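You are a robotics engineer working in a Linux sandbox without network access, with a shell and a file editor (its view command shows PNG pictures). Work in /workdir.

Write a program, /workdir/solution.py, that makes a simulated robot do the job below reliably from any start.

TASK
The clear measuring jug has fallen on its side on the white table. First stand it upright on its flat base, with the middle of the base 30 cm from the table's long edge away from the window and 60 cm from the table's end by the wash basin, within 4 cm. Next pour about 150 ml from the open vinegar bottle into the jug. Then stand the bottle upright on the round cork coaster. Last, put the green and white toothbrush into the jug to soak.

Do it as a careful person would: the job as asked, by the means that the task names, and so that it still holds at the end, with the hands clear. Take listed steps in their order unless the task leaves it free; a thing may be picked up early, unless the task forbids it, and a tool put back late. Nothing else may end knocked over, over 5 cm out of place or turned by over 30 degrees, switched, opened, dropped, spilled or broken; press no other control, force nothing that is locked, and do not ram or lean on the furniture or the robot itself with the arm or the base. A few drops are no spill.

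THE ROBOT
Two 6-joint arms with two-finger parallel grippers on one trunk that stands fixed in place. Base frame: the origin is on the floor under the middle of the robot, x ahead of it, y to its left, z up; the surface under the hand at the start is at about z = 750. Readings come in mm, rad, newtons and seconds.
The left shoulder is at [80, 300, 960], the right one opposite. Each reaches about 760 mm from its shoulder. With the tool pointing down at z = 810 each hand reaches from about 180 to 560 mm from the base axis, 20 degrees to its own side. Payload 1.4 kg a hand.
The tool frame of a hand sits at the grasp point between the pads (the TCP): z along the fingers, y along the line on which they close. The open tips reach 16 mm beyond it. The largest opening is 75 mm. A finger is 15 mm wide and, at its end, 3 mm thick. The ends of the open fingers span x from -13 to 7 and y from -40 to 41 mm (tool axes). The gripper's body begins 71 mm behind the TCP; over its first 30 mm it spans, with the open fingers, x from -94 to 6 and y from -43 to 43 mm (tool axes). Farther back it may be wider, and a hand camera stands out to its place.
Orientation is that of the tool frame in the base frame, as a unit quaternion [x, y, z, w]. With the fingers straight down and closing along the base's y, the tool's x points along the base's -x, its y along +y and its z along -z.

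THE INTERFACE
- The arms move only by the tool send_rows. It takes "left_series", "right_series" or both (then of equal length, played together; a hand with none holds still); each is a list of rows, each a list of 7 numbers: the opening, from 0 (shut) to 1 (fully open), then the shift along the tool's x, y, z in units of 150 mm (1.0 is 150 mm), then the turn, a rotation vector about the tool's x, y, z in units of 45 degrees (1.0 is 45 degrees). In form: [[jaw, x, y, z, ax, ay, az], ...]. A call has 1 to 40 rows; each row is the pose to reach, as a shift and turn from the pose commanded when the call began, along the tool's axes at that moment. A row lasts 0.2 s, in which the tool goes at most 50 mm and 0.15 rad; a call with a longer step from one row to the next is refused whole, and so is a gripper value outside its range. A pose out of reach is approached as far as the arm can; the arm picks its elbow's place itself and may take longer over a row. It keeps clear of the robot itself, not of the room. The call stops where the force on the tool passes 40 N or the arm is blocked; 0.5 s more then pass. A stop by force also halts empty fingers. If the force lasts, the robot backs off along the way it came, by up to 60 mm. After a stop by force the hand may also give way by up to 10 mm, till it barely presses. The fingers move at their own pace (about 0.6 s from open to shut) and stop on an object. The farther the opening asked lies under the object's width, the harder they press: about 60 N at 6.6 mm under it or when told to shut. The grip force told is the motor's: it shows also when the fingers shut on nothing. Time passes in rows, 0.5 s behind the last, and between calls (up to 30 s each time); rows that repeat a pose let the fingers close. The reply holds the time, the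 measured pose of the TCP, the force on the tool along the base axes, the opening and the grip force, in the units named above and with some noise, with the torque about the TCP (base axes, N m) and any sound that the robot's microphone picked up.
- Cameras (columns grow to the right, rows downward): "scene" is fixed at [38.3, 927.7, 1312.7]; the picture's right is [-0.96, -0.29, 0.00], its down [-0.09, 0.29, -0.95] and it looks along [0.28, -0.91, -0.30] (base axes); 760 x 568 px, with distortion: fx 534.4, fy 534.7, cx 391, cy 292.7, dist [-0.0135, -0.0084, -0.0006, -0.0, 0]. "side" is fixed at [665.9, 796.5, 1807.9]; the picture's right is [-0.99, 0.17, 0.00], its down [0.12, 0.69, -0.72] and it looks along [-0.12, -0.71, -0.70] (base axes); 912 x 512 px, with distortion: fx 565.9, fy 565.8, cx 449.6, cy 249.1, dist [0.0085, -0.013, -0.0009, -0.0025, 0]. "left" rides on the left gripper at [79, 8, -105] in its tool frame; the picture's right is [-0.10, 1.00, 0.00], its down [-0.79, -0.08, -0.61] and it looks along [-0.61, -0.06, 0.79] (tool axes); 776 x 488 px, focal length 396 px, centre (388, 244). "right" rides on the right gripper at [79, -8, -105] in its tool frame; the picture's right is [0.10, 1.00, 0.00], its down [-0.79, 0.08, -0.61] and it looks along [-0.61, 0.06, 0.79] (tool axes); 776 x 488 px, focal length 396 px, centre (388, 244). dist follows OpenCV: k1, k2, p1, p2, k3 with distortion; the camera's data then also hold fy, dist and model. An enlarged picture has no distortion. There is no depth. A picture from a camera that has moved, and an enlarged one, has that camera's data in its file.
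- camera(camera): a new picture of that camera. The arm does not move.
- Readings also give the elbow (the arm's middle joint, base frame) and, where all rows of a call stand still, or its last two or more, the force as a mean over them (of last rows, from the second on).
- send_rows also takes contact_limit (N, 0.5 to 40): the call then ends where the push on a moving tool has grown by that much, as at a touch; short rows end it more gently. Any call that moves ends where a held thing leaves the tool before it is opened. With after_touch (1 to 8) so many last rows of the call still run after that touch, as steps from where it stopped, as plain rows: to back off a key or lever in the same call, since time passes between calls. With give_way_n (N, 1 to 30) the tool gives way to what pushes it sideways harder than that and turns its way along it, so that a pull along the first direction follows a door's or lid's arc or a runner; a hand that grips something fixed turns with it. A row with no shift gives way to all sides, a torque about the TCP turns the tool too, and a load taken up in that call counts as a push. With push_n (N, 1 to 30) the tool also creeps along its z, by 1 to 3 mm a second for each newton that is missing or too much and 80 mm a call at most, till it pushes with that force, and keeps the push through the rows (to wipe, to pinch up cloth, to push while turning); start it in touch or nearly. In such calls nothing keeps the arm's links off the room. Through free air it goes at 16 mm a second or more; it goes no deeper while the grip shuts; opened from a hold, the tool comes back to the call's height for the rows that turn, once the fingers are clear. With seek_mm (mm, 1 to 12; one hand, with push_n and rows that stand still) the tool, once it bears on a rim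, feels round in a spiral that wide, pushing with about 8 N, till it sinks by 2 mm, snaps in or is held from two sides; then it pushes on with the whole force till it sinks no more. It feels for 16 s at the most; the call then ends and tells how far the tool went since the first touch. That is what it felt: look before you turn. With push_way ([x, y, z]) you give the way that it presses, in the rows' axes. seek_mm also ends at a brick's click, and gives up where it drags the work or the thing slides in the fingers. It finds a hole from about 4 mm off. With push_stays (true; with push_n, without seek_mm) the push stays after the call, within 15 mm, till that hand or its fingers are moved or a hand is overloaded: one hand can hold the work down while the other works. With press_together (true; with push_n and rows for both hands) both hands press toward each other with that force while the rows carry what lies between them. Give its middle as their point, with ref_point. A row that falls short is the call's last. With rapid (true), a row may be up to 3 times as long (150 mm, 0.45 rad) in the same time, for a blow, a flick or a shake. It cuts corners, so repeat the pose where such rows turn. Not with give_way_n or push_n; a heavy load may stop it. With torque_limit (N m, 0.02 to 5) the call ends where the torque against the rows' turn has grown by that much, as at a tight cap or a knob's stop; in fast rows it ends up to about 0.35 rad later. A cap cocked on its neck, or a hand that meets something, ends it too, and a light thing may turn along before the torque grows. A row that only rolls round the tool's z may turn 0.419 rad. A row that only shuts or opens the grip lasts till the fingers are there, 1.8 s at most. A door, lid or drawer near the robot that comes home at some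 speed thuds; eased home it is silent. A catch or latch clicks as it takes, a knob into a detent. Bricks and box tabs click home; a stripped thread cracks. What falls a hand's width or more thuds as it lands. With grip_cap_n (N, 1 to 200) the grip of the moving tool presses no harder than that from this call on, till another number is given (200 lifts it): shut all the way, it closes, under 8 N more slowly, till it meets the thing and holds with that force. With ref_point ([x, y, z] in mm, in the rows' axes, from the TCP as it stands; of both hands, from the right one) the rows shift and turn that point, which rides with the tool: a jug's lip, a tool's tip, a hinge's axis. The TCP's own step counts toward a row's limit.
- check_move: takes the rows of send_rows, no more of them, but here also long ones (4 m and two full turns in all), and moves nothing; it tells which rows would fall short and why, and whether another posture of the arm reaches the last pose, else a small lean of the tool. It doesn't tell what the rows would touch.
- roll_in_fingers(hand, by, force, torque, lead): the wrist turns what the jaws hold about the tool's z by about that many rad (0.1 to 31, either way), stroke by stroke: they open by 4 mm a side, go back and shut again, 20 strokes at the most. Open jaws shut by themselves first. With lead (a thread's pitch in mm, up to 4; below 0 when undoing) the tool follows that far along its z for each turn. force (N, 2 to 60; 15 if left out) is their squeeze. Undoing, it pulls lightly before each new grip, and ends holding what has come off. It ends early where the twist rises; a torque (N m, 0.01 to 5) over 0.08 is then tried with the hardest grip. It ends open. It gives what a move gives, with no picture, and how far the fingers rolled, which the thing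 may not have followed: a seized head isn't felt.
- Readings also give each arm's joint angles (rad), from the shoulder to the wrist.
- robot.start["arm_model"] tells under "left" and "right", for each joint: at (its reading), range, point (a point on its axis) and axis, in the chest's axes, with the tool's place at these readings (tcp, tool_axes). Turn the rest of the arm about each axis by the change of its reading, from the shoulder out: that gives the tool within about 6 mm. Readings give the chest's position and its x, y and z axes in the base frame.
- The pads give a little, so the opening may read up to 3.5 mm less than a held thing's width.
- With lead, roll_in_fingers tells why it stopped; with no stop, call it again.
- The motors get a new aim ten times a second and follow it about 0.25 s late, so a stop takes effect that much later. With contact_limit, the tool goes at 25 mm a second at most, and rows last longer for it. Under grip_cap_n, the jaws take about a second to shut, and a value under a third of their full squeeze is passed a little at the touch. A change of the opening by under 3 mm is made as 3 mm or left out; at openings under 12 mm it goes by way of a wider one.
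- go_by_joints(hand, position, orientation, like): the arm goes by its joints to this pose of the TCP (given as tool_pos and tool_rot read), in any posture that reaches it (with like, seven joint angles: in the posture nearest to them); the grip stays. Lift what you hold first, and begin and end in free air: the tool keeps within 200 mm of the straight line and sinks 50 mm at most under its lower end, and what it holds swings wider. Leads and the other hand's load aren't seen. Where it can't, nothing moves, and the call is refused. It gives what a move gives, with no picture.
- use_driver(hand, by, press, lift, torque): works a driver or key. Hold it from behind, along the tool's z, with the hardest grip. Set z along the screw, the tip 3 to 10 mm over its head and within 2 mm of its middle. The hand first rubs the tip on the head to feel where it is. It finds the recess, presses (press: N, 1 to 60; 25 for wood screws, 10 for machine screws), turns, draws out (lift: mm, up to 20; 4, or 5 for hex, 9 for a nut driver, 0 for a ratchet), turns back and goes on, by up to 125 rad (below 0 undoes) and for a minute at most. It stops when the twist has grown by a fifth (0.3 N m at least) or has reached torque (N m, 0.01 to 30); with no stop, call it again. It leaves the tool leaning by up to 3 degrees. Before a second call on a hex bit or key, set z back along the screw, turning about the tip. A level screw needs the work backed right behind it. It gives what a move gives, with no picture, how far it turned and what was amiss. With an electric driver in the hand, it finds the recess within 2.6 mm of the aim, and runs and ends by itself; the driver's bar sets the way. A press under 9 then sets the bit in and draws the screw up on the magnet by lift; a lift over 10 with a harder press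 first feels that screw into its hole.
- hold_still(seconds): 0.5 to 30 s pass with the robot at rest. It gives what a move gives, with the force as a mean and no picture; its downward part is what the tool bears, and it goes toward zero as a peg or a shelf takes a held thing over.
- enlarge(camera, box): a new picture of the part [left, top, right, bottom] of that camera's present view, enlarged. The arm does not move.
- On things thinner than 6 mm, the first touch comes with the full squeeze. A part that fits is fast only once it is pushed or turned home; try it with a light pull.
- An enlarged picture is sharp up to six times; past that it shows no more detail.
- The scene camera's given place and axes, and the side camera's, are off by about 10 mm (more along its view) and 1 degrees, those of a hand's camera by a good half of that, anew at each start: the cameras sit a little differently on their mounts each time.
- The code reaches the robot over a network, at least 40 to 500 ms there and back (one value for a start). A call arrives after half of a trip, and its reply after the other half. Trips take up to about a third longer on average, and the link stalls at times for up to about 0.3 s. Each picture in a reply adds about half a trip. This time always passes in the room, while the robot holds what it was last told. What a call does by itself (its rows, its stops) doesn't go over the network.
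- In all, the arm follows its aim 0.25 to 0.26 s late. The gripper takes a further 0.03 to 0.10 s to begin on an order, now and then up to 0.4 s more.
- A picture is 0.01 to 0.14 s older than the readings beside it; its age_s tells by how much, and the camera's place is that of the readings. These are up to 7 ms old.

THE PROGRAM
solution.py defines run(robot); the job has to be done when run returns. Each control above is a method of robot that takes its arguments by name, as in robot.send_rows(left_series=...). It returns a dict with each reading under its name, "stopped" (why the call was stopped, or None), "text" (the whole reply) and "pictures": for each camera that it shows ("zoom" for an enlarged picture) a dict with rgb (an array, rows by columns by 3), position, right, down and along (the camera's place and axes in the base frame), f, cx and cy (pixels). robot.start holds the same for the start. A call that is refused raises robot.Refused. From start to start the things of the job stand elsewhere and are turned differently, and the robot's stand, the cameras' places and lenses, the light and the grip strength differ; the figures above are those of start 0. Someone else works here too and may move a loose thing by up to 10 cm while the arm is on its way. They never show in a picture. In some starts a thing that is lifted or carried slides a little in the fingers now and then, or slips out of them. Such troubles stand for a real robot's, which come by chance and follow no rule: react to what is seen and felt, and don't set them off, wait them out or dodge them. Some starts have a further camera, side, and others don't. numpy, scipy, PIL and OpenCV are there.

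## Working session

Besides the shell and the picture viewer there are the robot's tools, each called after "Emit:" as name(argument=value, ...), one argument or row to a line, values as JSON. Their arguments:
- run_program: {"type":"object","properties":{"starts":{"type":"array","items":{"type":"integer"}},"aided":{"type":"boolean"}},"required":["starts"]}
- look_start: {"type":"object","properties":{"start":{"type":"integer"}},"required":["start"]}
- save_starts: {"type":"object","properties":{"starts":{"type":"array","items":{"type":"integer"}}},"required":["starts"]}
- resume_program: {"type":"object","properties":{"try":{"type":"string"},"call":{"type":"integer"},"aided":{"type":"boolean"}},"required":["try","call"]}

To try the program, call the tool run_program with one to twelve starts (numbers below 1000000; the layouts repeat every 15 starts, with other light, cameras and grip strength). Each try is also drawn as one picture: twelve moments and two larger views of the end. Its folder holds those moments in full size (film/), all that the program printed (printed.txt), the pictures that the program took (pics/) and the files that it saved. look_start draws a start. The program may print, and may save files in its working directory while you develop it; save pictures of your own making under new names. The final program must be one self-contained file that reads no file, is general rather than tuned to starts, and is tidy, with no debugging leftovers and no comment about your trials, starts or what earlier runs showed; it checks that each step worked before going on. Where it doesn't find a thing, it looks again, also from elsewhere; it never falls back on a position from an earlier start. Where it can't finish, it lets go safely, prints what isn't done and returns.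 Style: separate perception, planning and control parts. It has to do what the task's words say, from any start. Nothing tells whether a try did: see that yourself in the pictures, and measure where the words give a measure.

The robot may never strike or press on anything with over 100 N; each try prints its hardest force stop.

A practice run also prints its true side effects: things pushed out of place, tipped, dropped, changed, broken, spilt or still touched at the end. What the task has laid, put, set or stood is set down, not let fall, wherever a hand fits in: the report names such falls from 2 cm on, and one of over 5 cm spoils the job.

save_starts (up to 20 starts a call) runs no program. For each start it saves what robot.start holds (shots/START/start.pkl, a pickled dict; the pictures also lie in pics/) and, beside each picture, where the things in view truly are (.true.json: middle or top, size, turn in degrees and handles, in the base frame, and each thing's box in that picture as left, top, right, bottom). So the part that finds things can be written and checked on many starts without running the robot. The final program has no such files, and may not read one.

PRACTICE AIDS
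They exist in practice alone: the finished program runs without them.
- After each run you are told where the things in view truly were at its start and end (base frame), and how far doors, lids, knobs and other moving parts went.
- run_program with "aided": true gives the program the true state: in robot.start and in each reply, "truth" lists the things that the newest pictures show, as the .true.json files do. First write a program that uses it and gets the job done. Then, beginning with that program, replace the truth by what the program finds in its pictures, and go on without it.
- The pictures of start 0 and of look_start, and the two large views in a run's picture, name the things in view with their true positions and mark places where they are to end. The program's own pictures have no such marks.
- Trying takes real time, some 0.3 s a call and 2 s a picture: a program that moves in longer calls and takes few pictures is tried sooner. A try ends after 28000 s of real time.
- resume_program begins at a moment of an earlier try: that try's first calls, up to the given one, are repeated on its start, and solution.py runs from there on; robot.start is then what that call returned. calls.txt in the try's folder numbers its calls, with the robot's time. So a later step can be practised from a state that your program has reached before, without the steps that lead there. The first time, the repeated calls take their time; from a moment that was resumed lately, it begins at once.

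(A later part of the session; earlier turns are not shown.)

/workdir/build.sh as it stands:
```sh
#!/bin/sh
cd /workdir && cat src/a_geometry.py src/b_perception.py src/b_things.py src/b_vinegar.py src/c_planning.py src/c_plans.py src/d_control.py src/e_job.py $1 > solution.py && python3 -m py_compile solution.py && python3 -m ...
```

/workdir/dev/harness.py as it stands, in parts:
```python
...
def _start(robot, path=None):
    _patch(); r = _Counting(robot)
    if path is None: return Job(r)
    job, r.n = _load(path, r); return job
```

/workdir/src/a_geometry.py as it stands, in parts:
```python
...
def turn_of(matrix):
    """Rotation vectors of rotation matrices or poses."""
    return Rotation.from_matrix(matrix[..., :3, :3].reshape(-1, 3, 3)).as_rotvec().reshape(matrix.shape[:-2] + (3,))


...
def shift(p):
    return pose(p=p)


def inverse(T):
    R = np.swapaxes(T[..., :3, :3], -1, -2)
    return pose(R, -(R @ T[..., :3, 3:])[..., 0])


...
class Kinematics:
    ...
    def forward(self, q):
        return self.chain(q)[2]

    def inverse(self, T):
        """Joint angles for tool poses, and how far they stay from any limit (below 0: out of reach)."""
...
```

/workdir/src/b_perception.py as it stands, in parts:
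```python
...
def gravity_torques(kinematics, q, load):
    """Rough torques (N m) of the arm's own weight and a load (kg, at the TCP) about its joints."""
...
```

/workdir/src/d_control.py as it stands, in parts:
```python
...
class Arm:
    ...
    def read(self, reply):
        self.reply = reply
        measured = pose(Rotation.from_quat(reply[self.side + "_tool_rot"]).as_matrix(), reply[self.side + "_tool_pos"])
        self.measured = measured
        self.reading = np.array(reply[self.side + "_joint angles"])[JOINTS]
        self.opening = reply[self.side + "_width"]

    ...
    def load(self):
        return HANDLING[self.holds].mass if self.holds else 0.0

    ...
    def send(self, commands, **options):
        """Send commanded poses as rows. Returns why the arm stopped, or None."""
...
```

```bash
cd /workdir && cat dev/harness.py dev/r1.py dev/off.py dev/s1.py; ls runs runs/009_start11; sed -n 110,175p runs/009_start11/calls.txt | cut -c1-220
```

```text
# ---- development harness ----
import pickle, os, resource, time
class _Counting:
    def __init__(s, robot, n=0): s.r, s.n, s.start, s.Refused = robot, n, robot.start, robot.Refused
    def __getattr__(s, k):
        f = getattr(s.r, k)
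        def call(**kw):
            out = f(**kw); s.n += 1; return out
        return call
class _P(pickle.Pickler):
    def persistent_id(s, o):
        if isinstance(o, type) and globals().get(o.__name__) is o and o.__module__ == Job.__module__: return o.__name__
        if isinstance(o, _Counting): return "robot"
def _load(path, robot=None):
    u = pickle.Unpickler(open(path, "rb")); u.persistent_load = lambda k: robot if k == "robot" else globals()[k]
    return u.load()
def _save(o, path):
    with open(path, "wb") as f: _P(f).dump(o)
def _checkpoint(job, name):
    r = job.eyes.robot; _save((job, r.n), f"cp_{name}.pkl")
    print(f"== {name}: call {r.n}, t {max(a.reply['time_s'] for a in job.arms.values()):.0f}, cpu {time.process_time():.0f}, mem {resource.getrusage(0).ru_maxrss >> 10}", flush=True)
_SENDS = []
def _patch():
    send, mask = Arm.send, Eyes.mask
    def logged(s, commands, **kw):
        q0, c0 = s.reading, s.kinematics.inverse(s.command)[0]; out = send(s, commands, **kw)
        _SENDS.append((s.side, s.load, q0, c0, s.kinematics.inverse(commands)[0], s.reading, out, s.reply[s.side + "_contact_force"], s.reply[s.side + "_moment"])); return out
    Arm.send = logged
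    def masked(s, view):
        mask(s, view); os.makedirs("views", exist_ok=True)
        _save((view, dict(s.scene.poses), {k: (a.pose, a.held) for k, a in s.arms.items()}), f"views/{s.robot.n:04d}.pkl")
    Eyes.mask = masked
def _start(robot, path=None):
    _patch(); r = _Counting(robot)
    if path is None: return Job(r)
    job, r.n = _load(path, r); return job
def run(robot):
    job = _start(robot)
    try:
        job.survey(); _checkpoint(job, "survey")
        job.stand_jug(); _checkpoint(job, "jug")
        job.take_bottle(); _checkpoint(job, "bottle")
        arm = job.arms["left"]; scene = job.scene; jug = scene["jug"]
        options = plan_pour(job.space(arm, opening=66, loaded=False), scene, inverse(arm.held))
        k = job.reach(arm, [p.poses(jug, np.array([0.0]))[0] @ inverse(arm.held) for _, p in options], 0.6)
        pour = options[k][1]; print("way", np.degrees(pour.way), options[k][0])
        tools = lambda a, b: pour.poses(jug, np.radians(np.linspace(a, b, 12))) @ inverse(arm.held)
        swept = skin(*arm_spheres(arm.kinematics, hand_spheres("left", 66), arm.kinematics.inverse(tools(0, 100))[0]))
        helper = job.other(arm); target = jug[:3, 3] + [0, 0, 40]
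        toward = unit((helper.kinematics.base - target) * [1, 1, 0])
        view = job.view_from(helper, target, target + 250 * toward + 110 * UP, roam=40.0, extra=[swept])
        base = apply(jug, lathe([0, 45], [55, 55], 10))
        job.eyes.enlarge(view, base); job.pour = pour
        _checkpoint(job, "pour")
        arm.follow(tools(0, 45), 0.4); arm.settle(tools(0, 45)[-1], 2)
        last = 45
        for tilt in (50, 55, 58, 61, 64, 67, 70, 73, 76, 79):
            arm.follow(tools(last, tilt), 0.1); last = tilt
            arm.wait(1.5)
            print(tilt, np.degrees(tilt_of(arm.pose @ arm.held)).round(1), arm.reply["left_contact_force"], arm.reply["left_moment"], arm.reply.get("sound"), [k for k in arm.reply if not k.startswith(("left", "right"))])
            job.eyes.look(helper, tie=False); job.eyes.enlarge(view, base)
        arm.follow(tools(last, 0), 0.5); job.eyes.enlarge(view, base)
        _checkpoint(job, "poured")
    finally:
        _save(_SENDS, "sends.pkl")
import sys,json,glob,pickle,types,time; sys.path.insert(0,'/workdir/dev')
src=''.join(open(f).read() for f in sorted(glob.glob('/workdir/src/[a-e]_*.py')))
exec(compile(src,'sol','exec'),globals())
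np.set_printoptions(precision=2,suppress=True,linewidth=200)
def layout(s):
    T={}
    for f in glob.glob(f'/workdir/shots/{s}/pics/*.true.json'):
        for t in json.load(open(f))['things']: T[t['name']]=t
    return T
def true_jug(t):
    c=np.array(t['centre'],float); h=np.array(t['handles'][0],float)-c
    tilt=np.radians(t['tilt']); yaw=np.radians(t['yaw'])
    if t['tilt']<20: return pose(about(2,yaw),c-14.5*heading(yaw)-72.5*UP)
    a=heading(yaw-np.pi/2)*np.sin(tilt)+UP*np.cos(tilt); x=unit(h-a*(h@a))
    return pose(np.c_[x,np.cross(a,x),a],c-14.5*x-72.5*a)
def true_spray(t):
    b=lathe([0,130,200,235],[1,1,.35,.35],8) if 0 else None
    body=lathe([0,130,200,235],[45,45,16,16],6)*[1,.65,1]
    head=np.array(list(itertools.product(np.arange(-60,45,8),(-12,12),np.arange(200,272,8))))
    return apply(pose(about(2,np.radians(t['yaw'])),[t['centre'][0],t['centre'][1],750]),np.vstack([body+[8,0,0],head+[4,0,0]]))
exec(open('/workdir/dev/t3.py').read().split("if __name__")[0])
np.set_printoptions(precision=3)
S=pickle.load(open(sys.argv[1]+'/sends.pkl','rb'))
for i,(side,load,q0,c0,C,q1,out,F,M) in enumerate(S):
    if load>0.5:
        k=cal.kinematics[side]; E=inverse(k.forward(C[-1]))@k.forward(q1); mv=inverse(k.forward(c0))@k.forward(C[-1]); E0=inverse(k.forward(C[-1]))@k.forward(q0)
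        print(i,len(C),'move %3.0f %.2f'%(np.linalg.norm(mv[:3,3]),np.linalg.norm(turn_of(mv))),'err0 %3.0f %.2f'%(np.linalg.norm(E0[:3,3]),np.linalg.norm(turn_of(E0))),'err %3.0f %.2f'%(np.linalg.norm(E[:3,3]),np.linalg.norm(turn_of(E))),C[-1]-q1,'STOP' if out else '')
runs:
002_start5
003_start2
004_start11
005_start2
006_start4
007_start0
007_start1
007_start10
007_start14
007_start3
007_start6
008_start2
009_start11
009_start2
009_start4

runs/009_start11:
calls.txt
cp_bottle.pkl
cp_jug.pkl
cp_pour.pkl
cp_poured.pkl
cp_survey.pkl
film
film.png
pics
printed.txt
sends.pkl
solution.py
views
110 258.7 s hold_still
111 258.9 s camera
112 261.9 s send_rows
113 263.5 s send_rows
114 265.5 s send_rows
115 267.7 s send_rows
116 269.8 s send_rows
117 271.0 s hold_still
118 271.3 s camera
119 306.1 s send_rows
120 310.6 s send_rows
121 311.8 s hold_still
122 312.1 s camera
123 314.2 s enlarge
124 318.9 s send_rows
125 320.5 s send_rows
126 322.0 s send_rows
127 323.6 s send_rows
128 325.7 s send_rows
129 330.9 s send_rows
130 333.1 s hold_still
131 334.4 s hold_still
132 334.7 s camera
133 335.1 s enlarge
134 338.0 s send_rows
135 340.2 s hold_still
136 341.4 s hold_still
137 341.7 s camera
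138 342.1 s enlarge
139 344.7 s send_rows
140 346.9 s hold_still
141 348.1 s hold_still
142 348.4 s camera
143 348.8 s enlarge
144 351.3 s send_rows
145 353.6 s hold_still
146 354.8 s hold_still
147 355.0 s camera
148 355.4 s enlarge
149 358.0 s send_rows
150 360.2 s hold_still
151 361.4 s hold_still
152 361.7 s camera
153 362.1 s enlarge
154 364.6 s send_rows
155 366.9 s hold_still
156 368.1 s hold_still
157 368.4 s camera
158 368.8 s enlarge
159 371.3 s send_rows
160 373.5 s hold_still
161 374.8 s hold_still
162 375.0 s camera
163 375.4 s enlarge
164 377.9 s send_rows
165 380.2 s hold_still
166 381.4 s hold_still
167 381.6 s camera
168 382.1 s enlarge
169 384.6 s send_rows
170 386.8 s hold_still
171 388.0 s hold_still
172 388.4 s camera
173 388.8 s enlarge
174 391.2 s send_rows
175 393.5 s hold_still
```

```bash
cd /workdir && python3 dev/s1.py runs/009_start11; python3 dev/s1.py runs/009_start2; cat runs/009_start11/printed.txt | cut -c1-200
```

```text
59 9 move  59 0.00 err0  58 0.01 err  60 0.16 [-0.002 -0.051 -0.034 -0.073  0.    -0.001] 
60 4 move  56 0.15 err0 115 0.30 err  77 0.22 [-0.004 -0.053 -0.041 -0.125  0.    -0.003] 
61 4 move  21 0.07 err0  98 0.29 err 133 0.40 [-0.004 -0.083 -0.061 -0.254  0.    -0.003] STOP
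62 4 move 110 0.35 err0 110 0.35 err  88 0.25 [-0.003 -0.051 -0.058 -0.142  0.    -0.   ] STOP
63 4 move  68 0.16 err0  68 0.16 err  80 0.23 [-0.003 -0.042 -0.06  -0.124  0.    -0.   ] STOP
64 20 move  44 0.73 err0  44 0.73 err  12 0.02 [-0.004 -0.03   0.05  -0.    -0.013 -0.032] 
66 19 move  19 0.76 err0  19 0.78 err  18 0.05 [ 0.007 -0.042 -0.002  0.022  0.005 -0.037] 
67 4 move  16 0.05 err0  35 0.10 err  23 0.06 [ 0.007 -0.04  -0.013  0.017  0.004 -0.035] 
68 4 move   6 0.01 err0  28 0.07 err  25 0.06 [ 0.006 -0.035 -0.021  0.013  0.    -0.031] 
69 4 move   3 0.01 err0  28 0.07 err  28 0.07 [ 0.004 -0.031 -0.029  0.006 -0.002 -0.027] 
70 4 move   3 0.01 err0  31 0.08 err  83 0.26 [ 0.003 -0.054 -0.054 -0.128 -0.002 -0.047] STOP
71 22 move  54 0.24 err0  55 0.24 err  19 0.05 [-0.001 -0.012 -0.021 -0.012  0.005 -0.013] 
72 10 move   7 0.09 err0  20 0.12 err  14 0.05 [ 0.001 -0.007 -0.017 -0.007  0.011 -0.023] 
73 8 move   3 0.05 err0  15 0.09 err  12 0.04 [ 0.    -0.007 -0.016 -0.001  0.011 -0.025] 
74 8 move   3 0.05 err0  14 0.09 err  11 0.04 [ 0.002 -0.007 -0.014  0.001  0.012 -0.023] 
75 8 move   3 0.05 err0  13 0.09 err  12 0.04 [ 0.002 -0.01  -0.011 -0.003  0.011 -0.02 ] 
76 8 move   3 0.05 err0  16 0.08 err  13 0.04 [ 0.001 -0.012 -0.012  0.002  0.013 -0.024] 
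77 8 move   3 0.05 err0  17 0.09 err  14 0.04 [ 0.    -0.017 -0.011  0.005  0.015 -0.024] 
78 8 move   4 0.05 err0  17 0.09 err  18 0.05 [ 0.001 -0.023 -0.01  -0.003  0.014 -0.019] 
79 8 move   4 0.05 err0  21 0.09 err  18 0.05 [ 0.    -0.025 -0.009 -0.001  0.016 -0.023] 
80 8 move   4 0.05 err0  22 0.09 err  20 0.05 [ 0.004 -0.03  -0.009  0.001  0.021 -0.023] 
81 26 move  39 1.35 err0  24 1.32 err   8 0.01 [-0.009 -0.01   0.026  0.002 -0.013 -0.015] 
62 9 move  61 0.00 err0  59 0.01 err  49 0.15 [ 0.001 -0.05  -0.039 -0.057 -0.049  0.009] 
63 4 move  44 0.14 err0  93 0.29 err  55 0.18 [ 0.001 -0.056 -0.037 -0.082 -0.058  0.005] 
64 4 move  10 0.04 err0  65 0.22 err  56 0.19 [ 0.001 -0.055 -0.035 -0.096 -0.062  0.009] 
65 6 move  21 0.07 err0  61 0.25 err  44 0.17 [ 0.005 -0.022 -0.034 -0.11  -0.042  0.006] 
67 19 move  40 0.70 err0  79 0.74 err  70 0.20 [ 0.006 -0.052 -0.055 -0.085  0.011 -0.028] 
68 4 move  13 0.07 err0  80 0.25 err  69 0.20 [ 0.004 -0.051 -0.044 -0.099  0.012 -0.028] 
69 4 move   2 0.01 err0  68 0.21 err  68 0.21 [ 0.002 -0.051 -0.037 -0.111  0.014 -0.03 ] 
70 10 move  17 0.08 err0  54 0.23 err  54 0.18 [ 0.003 -0.024 -0.027 -0.121  0.02  -0.036] 
71 10 move   6 0.08 err0  52 0.21 err  55 0.18 [ 0.005 -0.029 -0.025 -0.115  0.026 -0.039] 
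72 7 move   3 0.05 err0  54 0.20 err  54 0.18 [ 0.006 -0.024 -0.031 -0.112  0.035 -0.037] 
73 7 move   2 0.05 err0  53 0.19 err  55 0.18 [ 0.002 -0.026 -0.033 -0.108  0.028 -0.039] 
74 7 move   2 0.05 err0  55 0.19 err  55 0.18 [ 0.004 -0.025 -0.034 -0.108  0.038 -0.039] 
75 7 move   2 0.05 err0  56 0.19 err  56 0.17 [ 0.005 -0.027 -0.036 -0.102  0.042 -0.042] 
76 7 move   2 0.05 err0  56 0.19 err  56 0.17 [ 0.003 -0.026 -0.039 -0.102  0.044 -0.038] 
77 7 move   2 0.05 err0  57 0.19 err  57 0.17 [ 0.003 -0.025 -0.042 -0.1    0.05  -0.044] 
78 7 move   3 0.05 err0  59 0.19 err  56 0.17 [ 0.003 -0.025 -0.045 -0.094  0.051 -0.041] 
79 7 move   5 0.05 err0  60 0.19 err  58 0.17 [ 0.    -0.027 -0.048 -0.093  0.05  -0.04 ] 
80 25 move  19 1.26 err0  40 1.23 err  45 0.17 [-0.003 -0.028 -0.028 -0.107 -0.043 -0.   ] 
sprayer [ 662. -300.  750.]
jug [547. -46. 797.]
bottle [607. 283. 750.]
brush [ 436. -253.  755.]
coaster [545. 440. 750.]
== survey: call 55, t 105, cpu 51, mem 432
  move [ 0.2 -0.8 -0.7] [ 0.4 -0.5  0.1] -> [ 0.2 -0.8 -0.7] [ 0.4 -0.5  0.1] [0. 0. 0. 0. 0. 0.]
  recheck jug [-2.3  0.3  0. ] 0.57 0.62 [-2.8 -0.8  0.4]
  move [ 0.4  3.6 -3. ] [-0.6  0.1 -0.5] -> [ 0.  -0.8 -0.1] [ 0.2 -0.2  0.1] [-0.004  0.013 -0.012  0.006  0.001 -0.004]
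  recheck jug [0.5 0.3 0. ] 0.53 0.59 [-1.4  1.6 -0.1]
  move [0.8 2.1 0.2] [-0.1  0.  -0.2] -> [0.3 0.4 1. ] [ 0.  -0.  -0.1] [-0.002  0.016 -0.01   0.003  0.002 -0.005]
  hold jug [-5.7 -1.2  8.9] [-3.6  2.6 -0.2] 0.56 0.42 5.1
  move [ -4.7 -24.6   5.1] [ 3.2 -0.5  1.5] -> [-0.3  1.2  0.2] [-0.1 -0.1 -0.2] [-0.001 -0.024 -0.017 -0.035  0.015 -0.013]
  hold jug [-11.7  -1.2  11.3] [2.6 0.  3.9] 0.55 0.61 5.1
  move [-17.1  -0.9  -7.9] [-0.4 -2.4  1.2] -> [-2.6  1.2 -0.1] [-0.3 -0.5  0. ] [-0.005 -0.003  0.002 -0.038 -0.006  0.011]
  hold jug [ 14.9   2.1 -17.8] [-2.7 -4.7 -3.3] 0.48 1.32 5.1
  move [1.7 1.9 0.4] [-0.4 -0.5 -0.6] -> [ 0.5 -0.1  0.5] [ 0.1  0.1 -0.2] [-0.005  0.002 -0.016 -0.02  -0.013  0.002]
  down [ 3.4 -1.2  1.3] [0.1, -1.5, 0.7]
jug at [-0.4 -1.5  0. ] True
== jug: call 93, t 216, cpu 70, mem 432
  move [-3.8 -1.7  0.3] [ 0.2 -0.2 -0.2] -> [ 0.5  0.4 -0.9] [-0.  -0.1 -0.2] [-0.001  0.007  0.007 -0.007  0.002 -0.006]
  recheck bottle [6.5 2.6 0. ] 0.42 0.69 [ 0.  0. -0.]
  move [ 1.5  0.3 -2.7] [-0.3 -0.2 -0. ] -> [ 0.1 -0.2 -0.4] [-0.2 -0.1  0.1] [-0.003  0.011 -0.007  0.006 -0.005 -0.007]
  recheck bottle [-4.9  1.1  0. ] 0.45 0.65 [-0. -0.  0.]
  move [ 1.4 -0.4  0.3] [-0.2  0.1  0.1] -> [ 0.2 -0.5  0.5] [0.3 0.  0.2] [-0.002  0.005 -0.006  0.005  0.    -0.001]
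  hold bottle [-8.9  0.2  6.6] [-1.7 11.1  1.1] 0.6 0.33 62.9
  move [60.   0.6 -3.7] [-0.1  9.2  0.3] -> [46.7  0.6 -7.9] [-0.1  8.6  0.2] [0. 0. 0. 0. 0. 0.]
  hold bottle [-6.5 -5.2  4.9] [-3.1  1.1  3.5] 0.55 0.44 62.9
== bottle: call 118, t 271, cpu 77, mem 432
way 255.00000000000003 1.2990805465508855
== pour: call 123, t 312, cpu 181, mem 432
50 48.7 [-1.6, 0.0, -7.0] [-0.17, 0.08, -0.03] None ['stopped', 'text', 'time_s', 'chest position', 'chest axes', 'stops so far', 'pictures']
55 53.3 [-2.3, 0.1, -5.9] [-0.22, 0.05, 0.01] None ['stopped', 'text', 'time_s', 'chest position', 'chest axes', 'stops so far', 'pictures']
58 56.2 [-2.0, 1.5, -4.8] [-0.28, 0.04, -0.01] None ['stopped', 'text', 'time_s', 'chest position', 'chest axes', 'stops so far', 'pictures']
61 59.3 [-1.4, 0.1, -5.5] [-0.24, 0.01, -0.06] None ['stopped', 'text', 'time_s', 'chest position', 'chest axes', 'stops so far', 'pictures']
64 62.4 [0.9, 0.1, -5.7] [-0.2, 0.04, -0.01] None ['stopped', 'text', 'time_s', 'chest position', 'chest axes', 'stops so far', 'pictures']
67 65.2 [1.0, 0.1, -5.9] [-0.23, 0.02, -0.06] None ['stopped', 'text', 'time_s', 'chest position', 'chest axes', 'stops so far', 'pictures']
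70 68.2 [0.9, 0.4, -7.4] [-0.26, -0.02, -0.04] None ['stopped', 'text', 'time_s', 'chest position', 'chest axes', 'stops so far', 'pictures']
73 71.3 [2.7, 0.6, -8.1] [-0.21, 0.0, -0.03] None ['stopped', 'text', 'time_s', 'chest position', 'chest axes', 'stops so far', 'pictures']
76 74.1 [4.7, -0.6, -7.8] [-0.22, 0.03, -0.06] None ['stopped', 'text', 'time_s', 'chest position', 'chest axes', 'stops so far', 'pictures']
79 76.9 [3.1, -0.2, -9.5] [-0.24, 0.02, -0.05] None ['stopped', 'text', 'time_s', 'chest position', 'chest axes', 'stops so far', 'pictures']
== poured: call 180, t 402, cpu 183, mem 432
```

```bash
cd /workdir && sed -n 100,113p runs/009_start11/calls.txt; cat > dev/r2.py <<'EOF'
def run(robot):
    np.set_printoptions(precision=3, suppress=True, linewidth=200)
    job = _start(robot, "/workdir/runs/009_start11/cp_bottle.pkl")
    S = pickle.load(open("/workdir/runs/009_start11/sends.pkl", "rb"))
    arm = job.arms["left"]; k = arm.kinematics
    arm.read(robot.start); arm.command = k.forward(S[58][4][-1])
    print("keys", list(robot.start), robot.start["text"])
    KP = np.array([80, 80, 80, 10, 10, 10.0])
    def ff(q, m): return -(gravity_torques(k, q, m) - gravity_torques(k, q, 0)) / KP
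    def show(tag, out):
        c = k.inverse(arm.command)[0]; E = inverse(arm.command) @ arm.measured
        print(tag, "err %.0f %.3f" % (np.linalg.norm(E[:3, 3]), np.linalg.norm(turn_of(E))), c - arm.reading, arm.measured[:3, 3].round(1), arm.reply["left_contact_force"], out, flush=True)
    def raw(qs, tag):
        commands = k.forward(np.array(qs)); out = arm.send(commands)
        if out: print(arm.reply["text"]); arm.command = commands[-1]
        show(tag, out); return out
    q0 = arm.reading.copy(); c = k.inverse(arm.command)[0]
    show("start", None); print("ff", ff(q0, 0.6))
    for m in (0.2, 0.4, 0.5, 0.6, 0.7):
        c2 = q0 + ff(q0, m); raw(np.linspace(c, c2, 7)[1:], f"m {m}"); c = c2
    T0 = k.forward(q0)
    for dz in (10, 20, 40, 60, 90):
        q = k.inverse(shift([0, 0, dz]) @ T0)[0]
        c2 = q + ff(q, 0.7)
        if raw(np.linspace(c, c2, 7)[1:], f"dz {dz}"): return
        c = c2
        if raw([c] * 4, "still"): return
    for dx in (15, 30, 45, 60, 75):
        q, sl = k.inverse(shift([dx, 0, 90]) @ T0)
        c2 = q + ff(q, 0.7)
        if raw(np.linspace(c, c2, 7)[1:], f"dx {dx} {sl:.2f}"): return
        c = c2
        if raw([c] * 4, "still"): return
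EOF
./build.sh "dev/harness.py dev/r2.py"
```

```text
100 241.6 s camera
101 244.0 s send_rows
102 245.6 s send_rows
103 246.8 s hold_still
104 247.1 s camera
105 250.6 s send_rows
106 252.1 s send_rows
107 253.7 s send_rows
108 255.3 s send_rows
109 257.4 s send_rows
110 258.7 s hold_still
111 258.9 s camera
112 261.9 s send_rows
113 263.5 s send_rows
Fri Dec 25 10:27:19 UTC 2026
```

Emit:
resume_program(
  try="009_start11",
  call=111,
)

```text
start 11: the program ran to its end; ended at 304 s after 25 calls; force stops 0; side effects: vinegar is still touched; picture: runs/010_start11/film.png
truly, at the start (base frame, mm): measuring jug middle [473.0, -83.0, 798.0], turned -81.0 degrees; white table top [770.0, -40.0, 750.0], turned -90.0 degrees; vinegar bottle middle [609.0, 269.0, 866.0], turned 9.0 degrees; coaster middle [554.0, 427.0, 753.0], turned 107.0 degrees; old toothbrush middle [428.0, -261.0, 758.0], turned -98.0 degrees; lid middle [461.0, 320.0, 759.0], turned -90.0 degrees; spray bottle trigger middle [611.0, -308.0, 975.0], turned to -0.0 degrees (shut 0.0, open 20.0); spray bottle middle [646.0, -320.0, 885.0], turned -20.0 degrees; blue cold water paddle middle [800.0, 398.0, 950.0], turned to -0.0 degrees (shut 0.0, open 20.0); dispenser plug middle [720.0, -575.0, 930.0], turned 180.0 degrees; bar of soap middle [699.0, -20.0, 765.0], turned -90.0 degrees
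truly, at the end (base frame, mm): measuring jug middle [566.0, 96.0, 822.0], turned -3.0 degrees; white table top [770.0, -40.0, 750.0], turned -90.0 degrees; vinegar bottle middle [685.0, 267.0, 967.0], turned 10.0 degrees; coaster middle [554.0, 427.0, 753.0], turned 107.0 degrees; old toothbrush middle [428.0, -261.0, 758.0], turned -98.0 degrees; blue cold water paddle middle [800.0, 398.0, 950.0], turned to -0.0 degrees (shut 0.0, open 20.0); red hot water paddle middle [804.0, 501.0, 950.0], turned to -0.0 degrees (shut 0.0, open 20.0); drip tray grille middle [832.0, 452.0, 778.0], turned -92.0 degrees; drip tray middle [832.0, 452.0, 768.0], turned -92.0 degrees; lid middle [461.0, 320.0, 759.0], turned -90.0 degrees; grey and yellow cloth middle [923.0, 173.0, 761.0], its own corners [[841.0, 240.0, 753.0], [792.0, 245.0, 753.0], [900.0, 278.0, 753.0], [832.0, 205.0, 758.0]], 32% lying open; water dispenser middle [940.0, 447.0, 942.0], turned -92.0 degrees; dry dropping middle [827.0, 520.0, 1135.0], turned -39.0 degrees; bar of soap middle [699.0, -20.0, 765.0], turned -90.0 degrees; bottle seat middle [963.0, 446.0, 1103.0], turned -92.0 degrees; spray bottle trigger middle [611.0, -308.0, 975.0], turned to -0.0 degrees (shut 0.0, open 20.0)
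truly, parts that move: spray bottle trigger turns from 0 (shut) to 20 (open) degrees: -0 at the start, -0 to -0 on the way, -0 at the end; blue cold water paddle turns from 0 (shut) to 20 (open) degrees: -0 at the start, -0 to -0 on the way, -0 at the end; red hot water paddle turns from 0 (shut) to 20 (open) degrees: -0 at the start, -0 to -0 on the way, -0 at the end
.9] [-0.1, 0.0, -3.8] None
m 0.5 err 53 0.159 [ 0.    -0.032 -0.021 -0.107 -0.     0.001] [615.8 271.4 870.4] [-5.0, 0.8, -4.0] None
m 0.6 err 63 0.190 [-0.002 -0.038 -0.028 -0.126 -0.    -0.001] [616.2 270.4 871. ] [-0.8, 1.0, -4.3] None
m 0.7 err 71 0.212 [-0.002 -0.043 -0.03  -0.139 -0.001  0.001] [617.4 270.2 873.4] [0.2, 0.3, -6.3] None
dz 10 err 78 0.216 [-0.003 -0.061 -0.034 -0.12  -0.001  0.001] [617.1 269.8 876.8] [-2.0, 0.1, -10.5] None
still err 78 0.216 [-0.002 -0.061 -0.034 -0.12  -0.     0.001] [617.2 270.6 876.8] [1.2, 0.5, -10.1] None
dz 20 err 81 0.223 [-0.002 -0.063 -0.036 -0.123 -0.001  0.001] [616.2 270.6 884.4] [-2.8, 0.1, -7.7] None
still err 81 0.223 [-0.002 -0.062 -0.036 -0.123 -0.     0.001] [616.3 270.8 884.7] [-1.4, -0.1, -10.4] None
dz 40 err 79 0.221 [-0.002 -0.055 -0.04  -0.125 -0.     0.001] [616.  270.8 906.9] [0.7, -0.2, -9.5] None
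still err 79 0.221 [-0.002 -0.057 -0.04  -0.125 -0.     0.001] [616.2 270.8 907.1] [0.2, -0.3, -9.9] None
dz 60 err 80 0.218 [-0.002 -0.06  -0.044 -0.112 -0.    -0.001] [616.5 270.5 925.9] [0.1, -0.1, -10.4] None
still err 80 0.216 [-0.002 -0.06  -0.044 -0.112 -0.    -0.001] [616.6 270.5 926. ] [-0.1, 0.9, -9.9] None
dz 90 err 82 0.220 [-0.002 -0.061 -0.048 -0.112 -0.    -0.001] [616.6 270.4 954.8] [-0.4, 0.3, -9.0] None
still err 82 0.220 [-0.002 -0.061 -0.048 -0.112 -0.    -0.001] [616.8 270.4 954.9] [-0.1, 0.0, -9.2] None
dx 15 1.01 err 68 0.195 [-0.002 -0.029 -0.045 -0.12  -0.002 -0.002] [631.4 270.5 971.3] [-8.2, 0.4, -6.3] None
still err 67 0.195 [-0.002 -0.029 -0.045 -0.12  -0.002 -0.002] [631.5 270.5 971.5] [-5.9, -0.3, -6.6] None
dx 30 1.04 err 69 0.198 [-0.003 -0.027 -0.048 -0.122 -0.002 -0.002] [645.6 270.5 972.2] [-6.0, -0.3, -5.8] None
still err 68 0.198 [-0.003 -0.027 -0.048 -0.123 -0.002 -0.002] [645.7 270.5 972.3] [-6.3, -0.2, -5.6] None
dx 45 1.07 err 70 0.200 [-0.003 -0.032 -0.043 -0.125 -0.001 -0.002] [661.8 270.4 972.5] [-9.1, -0.1, -6.1] None
still err 69 0.200 [-0.001 -0.032 -0.043 -0.125 -0.001 -0.002] [661.8 270.5 972.7] [-6.1, -0.4, -6.5] None
dx 60 1.10 err 71 0.205 [-0.002 -0.032 -0.041 -0.131 -0.002 -0.003] [676.7 270.3 973. ] [-11.3, 0.3, -6.6] None
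still err 70 0.204 [-0.002 -0.032 -0.04  -0.131 -0.002 -0.003] [676.8 270.3 973.6] [-6.4, 1.0, -5.7] None
dx 75 1.04 err 73 0.199 [-0.004 -0.034 -0.049 -0.116 -0.004 -0.003] [691.9 269.8 972.9] [-12.2, 1.0, -6.1] None
still err 72 0.198 [-0.004 -0.034 -0.049 -0.116 -0.004 -0.003] [691.9 269.9 973.3] [-5.9, 0.2, -6.1] None
```

```bash
cd /workdir && python3 - <<'EOF'
s=open('dev/r2.py').read()
s=s[:s.index('    for m in (0.2')]+'''    T0 = k.forward(q0)
    for dz in range(10, 140, 10):
        c2 = k.inverse(shift([0, 0, -dz]) @ T0)[0]
        if raw(np.linspace(c, c2, 4)[[1, 2, 3, 3]], f"down {dz}"): break
        c = c2
    arm.command = arm.measured; c = k.inverse(arm.command)[0]
    q = k.inverse(shift([0, 0, 0]) @ T0)[0]; c2 = q + ff(q, 0.6); raw(np.linspace(c, c2, 20)[1:], "load"); c = c2
    q = k.inverse(shift([0, 0, 60]) @ T0)[0]; c2 = q + ff(q, 0.6); raw(np.linspace(c, c2, 12)[1:], "lift"); c = base = c2
    for step in (10, 20, 30, 45, 60, 90):
        c2 = k.inverse(shift([0, 0, step]) @ k.forward(base))[0]
        if raw(np.linspace(c, c2, 4)[[1, 2, 3, 3]], f"up {step}"): break
        raw(np.linspace(c2, base, 12)[1:], "back")
'''
s=s.replace('''print("keys", list(robot.start), robot.start["text"])''','')
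open('dev/r2.py','w').write(s)
EOF
./build.sh "dev/harness.py dev/r2.py"
```

```text
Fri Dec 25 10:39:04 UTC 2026
```

Emit:
resume_program(
  try="009_start11",
  call=111,
)

```text
start 11: the program ran to its end; ended at 314 s after 27 calls; force stops 0; side effects: vinegar is still touched; picture: runs/011_start11/film.png
truly, at the start (base frame, mm): measuring jug middle [473.0, -83.0, 798.0], turned -81.0 degrees; white table top [770.0, -40.0, 750.0], turned -90.0 degrees; vinegar bottle middle [609.0, 269.0, 866.0], turned 9.0 degrees; coaster middle [554.0, 427.0, 753.0], turned 107.0 degrees; old toothbrush middle [428.0, -261.0, 758.0], turned -98.0 degrees; lid middle [461.0, 320.0, 759.0], turned -90.0 degrees; spray bottle trigger middle [611.0, -308.0, 975.0], turned to -0.0 degrees (shut 0.0, open 20.0); spray bottle middle [646.0, -320.0, 885.0], turned -20.0 degrees; blue cold water paddle middle [800.0, 398.0, 950.0], turned to -0.0 degrees (shut 0.0, open 20.0); dispenser plug middle [720.0, -575.0, 930.0], turned 180.0 degrees; bar of soap middle [699.0, -20.0, 765.0], turned -90.0 degrees
truly, at the end (base frame, mm): measuring jug middle [566.0, 96.0, 822.0], turned -3.0 degrees; white table top [770.0, -40.0, 750.0], turned -90.0 degrees; vinegar bottle middle [631.0, 269.0, 869.0], turned 11.0 degrees; coaster middle [554.0, 427.0, 753.0], turned 107.0 degrees; old toothbrush middle [428.0, -261.0, 758.0], turned -98.0 degrees; lid middle [461.0, 320.0, 759.0], turned -90.0 degrees; blue cold water paddle middle [800.0, 398.0, 950.0], turned to -0.0 degrees (shut 0.0, open 20.0); drip tray grille middle [832.0, 452.0, 778.0], turned -92.0 degrees; drip tray middle [832.0, 452.0, 768.0], turned -92.0 degrees; red hot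 water paddle middle [804.0, 501.0, 950.0], turned to -0.0 degrees (shut 0.0, open 20.0); bar of soap middle [699.0, -20.0, 765.0], turned -90.0 degrees; grey and yellow cloth middle [923.0, 173.0, 761.0], its own corners [[841.0, 240.0, 753.0], [792.0, 245.0, 753.0], [900.0, 278.0, 753.0], [832.0, 205.0, 758.0]], 32% lying open; spray bottle trigger middle [611.0, -308.0, 975.0], turned to -0.0 degrees (shut 0.0, open 20.0); water dispenser middle [940.0, 447.0, 942.0], turned -92.0 degrees; dry dropping middle [827.0, 520.0, 1135.0], turned -39.0 degrees
truly, parts that move: spray bottle trigger turns from 0 (shut) to 20 (open) degrees: -0 at the start, -0 to -0 on the way, -0 at the end; blue cold water paddle turns from 0 (shut) to 20 (open) degrees: -0 at the start, -0 to -0 on the way, -0 at the end; red hot water paddle turns from 0 (shut) to 20 (open) degrees: -0 at the start, -0 to -0 on the way, -0 at the end
5 270.  866.2] [-4.8, -0.2, 7.1] None
down 50 err 49 0.136 [-0.002  0.049  0.006  0.081 -0.001  0.003] [630.3 270.  865.7] [-6.0, 0.6, 8.3] None
down 60 err 60 0.167 [-0.002  0.054  0.01   0.105 -0.001  0.003] [634.3 270.6 865.5] [-6.6, -0.5, 8.4] None
down 70 err 70 0.200 [-0.002  0.06   0.015  0.125 -0.001  0.003] [637.8 270.4 864.9] [-5.2, -0.7, 9.4] None
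down 80 err 80 0.229 [-0.002  0.066  0.018  0.146 -0.003  0.005] [641.1 269.9 864.5] [-6.0, 0.2, 11.1] None
down 90 err 90 0.260 [ 0.     0.071  0.021  0.169 -0.003  0.007] [644.3 270.7 864.1] [-6.3, -0.4, 12.0] None
down 100 err 100 0.291 [-0.002  0.077  0.021  0.195 -0.003  0.007] [646.8 270.3 863.5] [-7.1, 0.0, 12.8] None
down 110 err 109 0.320 [-0.002  0.083  0.021  0.217 -0.003  0.009] [649.2 269.6 862.3] [-6.9, 1.0, 13.1] None
down 120 err 119 0.344 [-0.002  0.091  0.029  0.225 -0.003  0.009] [652.9 269.5 861.4] [-9.3, 0.2, 15.9] None
down 130 err 128 0.344 [-0.002  0.124  0.013  0.208 -0.003  0.009] [653.  269.7 860.9] [-14.3, 0.7, 25.3] None
load err 67 0.143 [ 0.002 -0.161  0.129 -0.11   0.006  0.006] [652.2 269.9 865.2] [3.6, -0.2, 1.3] None
lift err 126 0.322 [ 0.002 -0.253  0.16  -0.229  0.006  0.003] [644.1 270.3 867.4] [-0.6, 0.5, -0.7] None
up 10 err 135 0.354 [ 0.002 -0.266  0.163 -0.252  0.006  0.001] [642.4 270.4 867.8] [0.3, -0.3, 0.0] None
back err 126 0.351 [-0.    -0.245  0.174 -0.28   0.004  0.001] [641.8 269.6 866.9] [3.1, 0.3, 0.4] None
up 20 err 145 0.381 [ 0.002 -0.283  0.171 -0.269  0.006 -0.001] [642.1 270.5 868.1] [1.1, -0.5, -0.9] None
back err 126 0.360 [ 0.002 -0.241  0.176 -0.294  0.004 -0.001] [640.9 270.6 867.1] [2.9, -0.7, -0.1] None
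up 30 err 155 0.409 [ 0.002 -0.299  0.176 -0.288  0.006 -0.001] [641.  270.8 868.2] [-1.4, -0.8, -0.6] None
back err 126 0.360 [-0.    -0.238  0.171 -0.292  0.004 -0.001] [640.1 270.  867.3] [3.1, -0.5, 1.1] None
up 45 err 170 0.457 [ 0.002 -0.321  0.182 -0.317  0.004 -0.001] [638.6 270.9 868.1] [0.7, 0.4, -1.8] None
back err 126 0.365 [ 0.002 -0.236  0.172 -0.301  0.004 -0.001] [639.4 271.1 867. ] [2.3, -0.8, 2.2] None
up 60 err 186 0.520 [ 0.002 -0.341  0.193 -0.371  0.004 -0.003] [634.2 271.1 867.3] [-3.9, 0.1, -3.2] None
back err 127 0.365 [ 0.002 -0.238  0.171 -0.298  0.004 -0.003] [639.3 270.8 866.5] [1.3, -0.4, 3.1] None
up 90 err 194 0.522 [ 0.002 -0.377  0.213 -0.357  0.004 -0.004] [645.2 270.1 889.1] [-1.2, 0.7, -8.2] None
back err 126 0.364 [ 0.002 -0.236  0.172 -0.301  0.004 -0.004] [639.4 270.6 866.9] [2.6, -0.8, 1.4] None
```

```bash
cd /workdir && cat runs/011_start11/printed.txt | cut -c1-260
```

```text
start err 2 0.006 [-0.001  0.003 -0.004  0.004  0.002  0.003] [615.3 271.3 868. ] [-1.7, 0.4, 0.9] None
ff [-0.    -0.039 -0.028 -0.129 -0.     0.001]
down 10 err 9 0.006 [-0.003  0.024 -0.    -0.018 -0.001  0.   ] [615.7 270.1 867.6] [-1.7, 0.0, 4.1] None
down 20 err 19 0.038 [-0.003  0.031 -0.001  0.007 -0.001  0.002] [619.3 270.3 867. ] [-3.6, -0.2, 4.5] None
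down 30 err 29 0.072 [-0.002  0.039 -0.002  0.034 -0.001  0.003] [622.2 270.4 866.6] [-5.5, -0.5, 7.4] None
down 40 err 39 0.106 [-0.003  0.044  0.002  0.058 -0.003  0.003] [626.5 270.  866.2] [-4.8, -0.2, 7.1] None
down 50 err 49 0.136 [-0.002  0.049  0.006  0.081 -0.001  0.003] [630.3 270.  865.7] [-6.0, 0.6, 8.3] None
down 60 err 60 0.167 [-0.002  0.054  0.01   0.105 -0.001  0.003] [634.3 270.6 865.5] [-6.6, -0.5, 8.4] None
down 70 err 70 0.200 [-0.002  0.06   0.015  0.125 -0.001  0.003] [637.8 270.4 864.9] [-5.2, -0.7, 9.4] None
down 80 err 80 0.229 [-0.002  0.066  0.018  0.146 -0.003  0.005] [641.1 269.9 864.5] [-6.0, 0.2, 11.1] None
down 90 err 90 0.260 [ 0.     0.071  0.021  0.169 -0.003  0.007] [644.3 270.7 864.1] [-6.3, -0.4, 12.0] None
down 100 err 100 0.291 [-0.002  0.077  0.021  0.195 -0.003  0.007] [646.8 270.3 863.5] [-7.1, 0.0, 12.8] None
down 110 err 109 0.320 [-0.002  0.083  0.021  0.217 -0.003  0.009] [649.2 269.6 862.3] [-6.9, 1.0, 13.1] None
down 120 err 119 0.344 [-0.002  0.091  0.029  0.225 -0.003  0.009] [652.9 269.5 861.4] [-9.3, 0.2, 15.9] None
down 130 err 128 0.344 [-0.002  0.124  0.013  0.208 -0.003  0.009] [653.  269.7 860.9] [-14.3, 0.7, 25.3] None
load err 67 0.143 [ 0.002 -0.161  0.129 -0.11   0.006  0.006] [652.2 269.9 865.2] [3.6, -0.2, 1.3] None
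lift err 126 0.322 [ 0.002 -0.253  0.16  -0.229  0.006  0.003] [644.1 270.3 867.4] [-0.6, 0.5, -0.7] None
up 10 err 135 0.354 [ 0.002 -0.266  0.163 -0.252  0.006  0.001] [642.4 270.4 867.8] [0.3, -0.3, 0.0] None
back err 126 0.351 [-0.    -0.245  0.174 -0.28   0.004  0.001] [641.8 269.6 866.9] [3.1, 0.3, 0.4] None
up 20 err 145 0.381 [ 0.002 -0.283  0.171 -0.269  0.006 -0.001] [642.1 270.5 868.1] [1.1, -0.5, -0.9] None
back err 126 0.360 [ 0.002 -0.241  0.176 -0.294  0.004 -0.001] [640.9 270.6 867.1] [2.9, -0.7, -0.1] None
up 30 err 155 0.409 [ 0.002 -0.299  0.176 -0.288  0.006 -0.001] [641.  270.8 868.2] [-1.4, -0.8, -0.6] None
back err 126 0.360 [-0.    -0.238  0.171 -0.292  0.004 -0.001] [640.1 270.  867.3] [3.1, -0.5, 1.1] None
up 45 err 170 0.457 [ 0.002 -0.321  0.182 -0.317  0.004 -0.001] [638.6 270.9 868.1] [0.7, 0.4, -1.8] None
back err 126 0.365 [ 0.002 -0.236  0.172 -0.301  0.004 -0.001] [639.4 271.1 867. ] [2.3, -0.8, 2.2] None
up 60 err 186 0.520 [ 0.002 -0.341  0.193 -0.371  0.004 -0.003] [634.2 271.1 867.3] [-3.9, 0.1, -3.2] None
back err 127 0.365 [ 0.002 -0.238  0.171 -0.298  0.004 -0.003] [639.3 270.8 866.5] [1.3, -0.4, 3.1] None
up 90 err 194 0.522 [ 0.002 -0.377  0.213 -0.357  0.004 -0.004] [645.2 270.1 889.1] [-1.2, 0.7, -8.2] None
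back err 126 0.364 [ 0.002 -0.236  0.172 -0.301  0.004 -0.004] [639.4 270.6 866.9] [2.6, -0.8, 1.4] None
```

```bash
cd /workdir && python3 - <<'EOF'
import pickle, numpy as np
np.set_printoptions(precision=3,suppress=True,linewidth=200)
S=pickle.load(open('runs/009_start11/sends.pkl','rb'))
for i in range(57,72):
    side,load,q0,c0,C,q1,out,F,M=S[i]
    print(i,side,out,F,M); print('   q0',q0,'c0',c0); print('   q1',q1,'c1',C[-1])
EOF
```

```text
57 left None [-2.1, -0.1, 1.0] [0.0, 0.01, 0.02]
   q0 [ 0.047  0.642  2.065 -0.866  1.571  0.031] c0 [ 0.045  0.647  2.059 -0.861  1.571  0.031]
   q1 [ 0.049  0.642  2.063 -0.866  1.569  0.033] c1 [ 0.048  0.645  2.059 -0.862  1.575  0.036]
58 left None [-2.0, 0.4, -0.1] [0.05, -0.09, 0.09]
   q0 [ 0.049  0.642  2.063 -0.866  1.569  0.033] c0 [ 0.048  0.645  2.059 -0.862  1.575  0.036]
   q1 [ 0.049  0.642  2.063 -0.866  1.573  0.033] c1 [ 0.048  0.645  2.059 -0.862  1.575  0.036]
59 left None [0.2, -0.8, -8.9] [-0.01, -0.29, 0.07]
   q0 [ 0.049  0.642  2.063 -0.866  1.573  0.033] c0 [ 0.048  0.645  2.059 -0.862  1.575  0.036]
   q1 [ 0.049  0.532  2.051 -0.581  1.573  0.033] c1 [ 0.047  0.481  2.017 -0.654  1.573  0.032]
60 left None [1.6, 0.5, -8.6] [0.01, -0.02, 0.01]
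   q0 [ 0.049  0.532  2.051 -0.581  1.573  0.033] c0 [ 0.047  0.481  2.017 -0.654  1.573  0.032]
   q1 [ 0.051  0.483  2.033 -0.599  1.573  0.035] c1 [ 0.047  0.43   1.992 -0.724  1.573  0.032]
61 left stopped in row 4 (left hand): the arm was blocked; the commanded pose is now the measured one [-0.8, 0.9, -4.1] [-0.04, -0.28, -0.02]
   q0 [ 0.051  0.483  2.033 -0.599  1.573  0.035] c0 [ 0.047  0.43   1.992 -0.724  1.573  0.032]
   q1 [ 0.049  0.506  2.044 -0.524  1.573  0.033] c1 [ 0.045  0.423  1.983 -0.778  1.573  0.03 ]
62 left stopped in row 4 (left hand): the arm was blocked; the commanded pose is now the measured one [0.0, 0.1, -3.8] [-0.05, -0.3, -0.01]
   q0 [ 0.049  0.506  2.044 -0.524  1.573  0.033] c0 [ 0.049  0.505  2.044 -0.524  1.573  0.033]
   q1 [ 0.052  0.499  2.063 -0.639  1.573  0.033] c1 [ 0.049  0.448  2.005 -0.781  1.573  0.033]
63 left stopped in row 4 (left hand): the arm was blocked; the commanded pose is now the measured one [1.1, 0.3, -3.4] [0.01, -0.24, 0.01]
   q0 [ 0.052  0.499  2.063 -0.639  1.573  0.033] c0 [ 0.052  0.499  2.064 -0.64   1.574  0.033]
   q1 [ 0.049  0.497  2.047 -0.553  1.573  0.033] c1 [ 0.046  0.455  1.987 -0.677  1.573  0.033]
64 left None [0.1, 0.4, -3.6] [-0.02, 0.12, 0.06]
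   q0 [ 0.049  0.497  2.049 -0.553  1.573  0.033] c0 [ 0.049  0.496  2.048 -0.552  1.574  0.033]
   q1 [-0.103  0.681  2.079 -1.129  0.784  0.047] c1 [-0.107  0.651  2.129 -1.129  0.771  0.015]
65 right None [0.0, 0.3, 3.2] [-0.01, 0.08, -0.04]
   q0 [-0.017 -0.293  1.309  1.326  1.587  0.01 ] c0 [-0.023 -0.295  1.3    1.336  1.584  0.005]
   q1 [ 0.918  0.616  1.799 -0.108  2.135 -0.621] c1 [ 0.929  0.614  1.815 -0.11   2.145 -0.622]
66 left None [6.1, 0.1, -9.8] [-0.16, -0.09, -0.11]
   q0 [-0.103  0.681  2.079 -1.129  0.784  0.047] c0 [-0.107  0.651  2.129 -1.129  0.771  0.015]
   q1 [ 0.049  0.461  2.173 -0.724  1.133 -0.768] c1 [ 0.056  0.419  2.171 -0.702  1.138 -0.805]
67 left None [4.6, -0.2, -9.1] [-0.17, 0.01, 0.03]
   q0 [ 0.049  0.461  2.173 -0.724  1.133 -0.768] c0 [ 0.056  0.419  2.171 -0.702  1.138 -0.805]
   q1 [ 0.056  0.421  2.182 -0.7    1.138 -0.803] c1 [ 0.063  0.381  2.169 -0.683  1.142 -0.838]
68 left None [2.6, 1.3, -9.2] [-0.21, -0.02, -0.01]
   q0 [ 0.056  0.421  2.182 -0.7    1.138 -0.803] c0 [ 0.063  0.381  2.169 -0.683  1.142 -0.838]
   q1 [ 0.058  0.415  2.18  -0.698  1.141 -0.808] c1 [ 0.064  0.38   2.159 -0.685  1.141 -0.839]
69 left None [-0.5, -0.9, -8.3] [-0.16, -0.02, 0.05]
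   q0 [ 0.058  0.415  2.18  -0.698  1.141 -0.808] c0 [ 0.064  0.38   2.159 -0.685  1.141 -0.839]
   q1 [ 0.058  0.414  2.18  -0.695  1.14  -0.81 ] c1 [ 0.062  0.383  2.151 -0.689  1.138 -0.837]
70 left stopped in row 4 (left hand): the arm was blocked; the commanded pose is now the measured one [-0.9, 1.4, -3.8] [-0.17, -0.25, -0.03]
   q0 [ 0.058  0.414  2.18  -0.695  1.14  -0.81 ] c0 [ 0.062  0.383  2.151 -0.689  1.138 -0.837]
   q1 [ 0.058  0.442  2.197 -0.567  1.138 -0.785] c1 [ 0.061  0.388  2.143 -0.695  1.136 -0.832]
71 left None [-1.0, 1.0, -7.0] [-0.16, 0.07, -0.03]
   q0 [ 0.058  0.442  2.197 -0.567  1.138 -0.785] c0 [ 0.057  0.441  2.197 -0.566  1.136 -0.786]
   q1 [ 0.059  0.44   2.194 -0.688  1.166 -0.876] c1 [ 0.058  0.428  2.173 -0.7    1.171 -0.889]
```

```bash
cd /workdir && python3 - <<'EOF'
s=open('dev/r2.py').read()
s=s[:s.index('    T0 = k.forward(q0)')]+'''    def sync(c):
        T = k.forward(c)
        arm.read(robot.go_by_joints(hand="left", position=T[:3, 3].tolist(), orientation=Rotation.from_matrix(T[:3, :3]).as_quat().tolist()))
        arm.command = T; show("  sync", arm.reply["stopped"])
    def rawq(qs, tag):
        t = arm.reply["time_s"]; commands = k.forward(np.array(qs)); out = arm.send(commands); arm.command = commands[-1]
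        show(tag + " %.1fs" % (arm.reply["time_s"] - t), out and out[:17]); return out
    rawq(S[59][4], "59"); rawq(S[60][4], "60")
    a, b = S[60][4][-1], S[61][4][-1]
    low = S[59][4][-1]
    variants = {"same": np.linspace(a, b, 4)[[1, 2, 3, 3]], "slow": np.linspace(a, b, 13)[1:], "j4": np.linspace(a, a + (b - a) * [0, 0, 0, 1, 0, 0], 4)[[1, 2, 3, 3]],
        "j23": np.linspace(a, a + 3 * (b - a) * [0, 1, 1, 0, 0, 0], 4)[[1, 2, 3, 3]], "3rows": np.linspace(a, b, 4)[1:], "fastlong": np.linspace(a, a + 4 * (b - a), 13)[1:]}
    for name, qs in variants.items():
        if rawq(qs, name): print(arm.reply["text"]) if name == "same" else 0; sync(low)
        else: rawq([qs[-1]] * 4, "  still"); rawq(np.linspace(qs[-1], low, 12)[1:], "  back")
        rawq(np.linspace(low, a, 16)[1:], "  up")
'''
open('dev/r2.py','w').write(s)
EOF
./build.sh "dev/harness.py dev/r2.py"
```

```text
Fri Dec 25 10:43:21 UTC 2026
```

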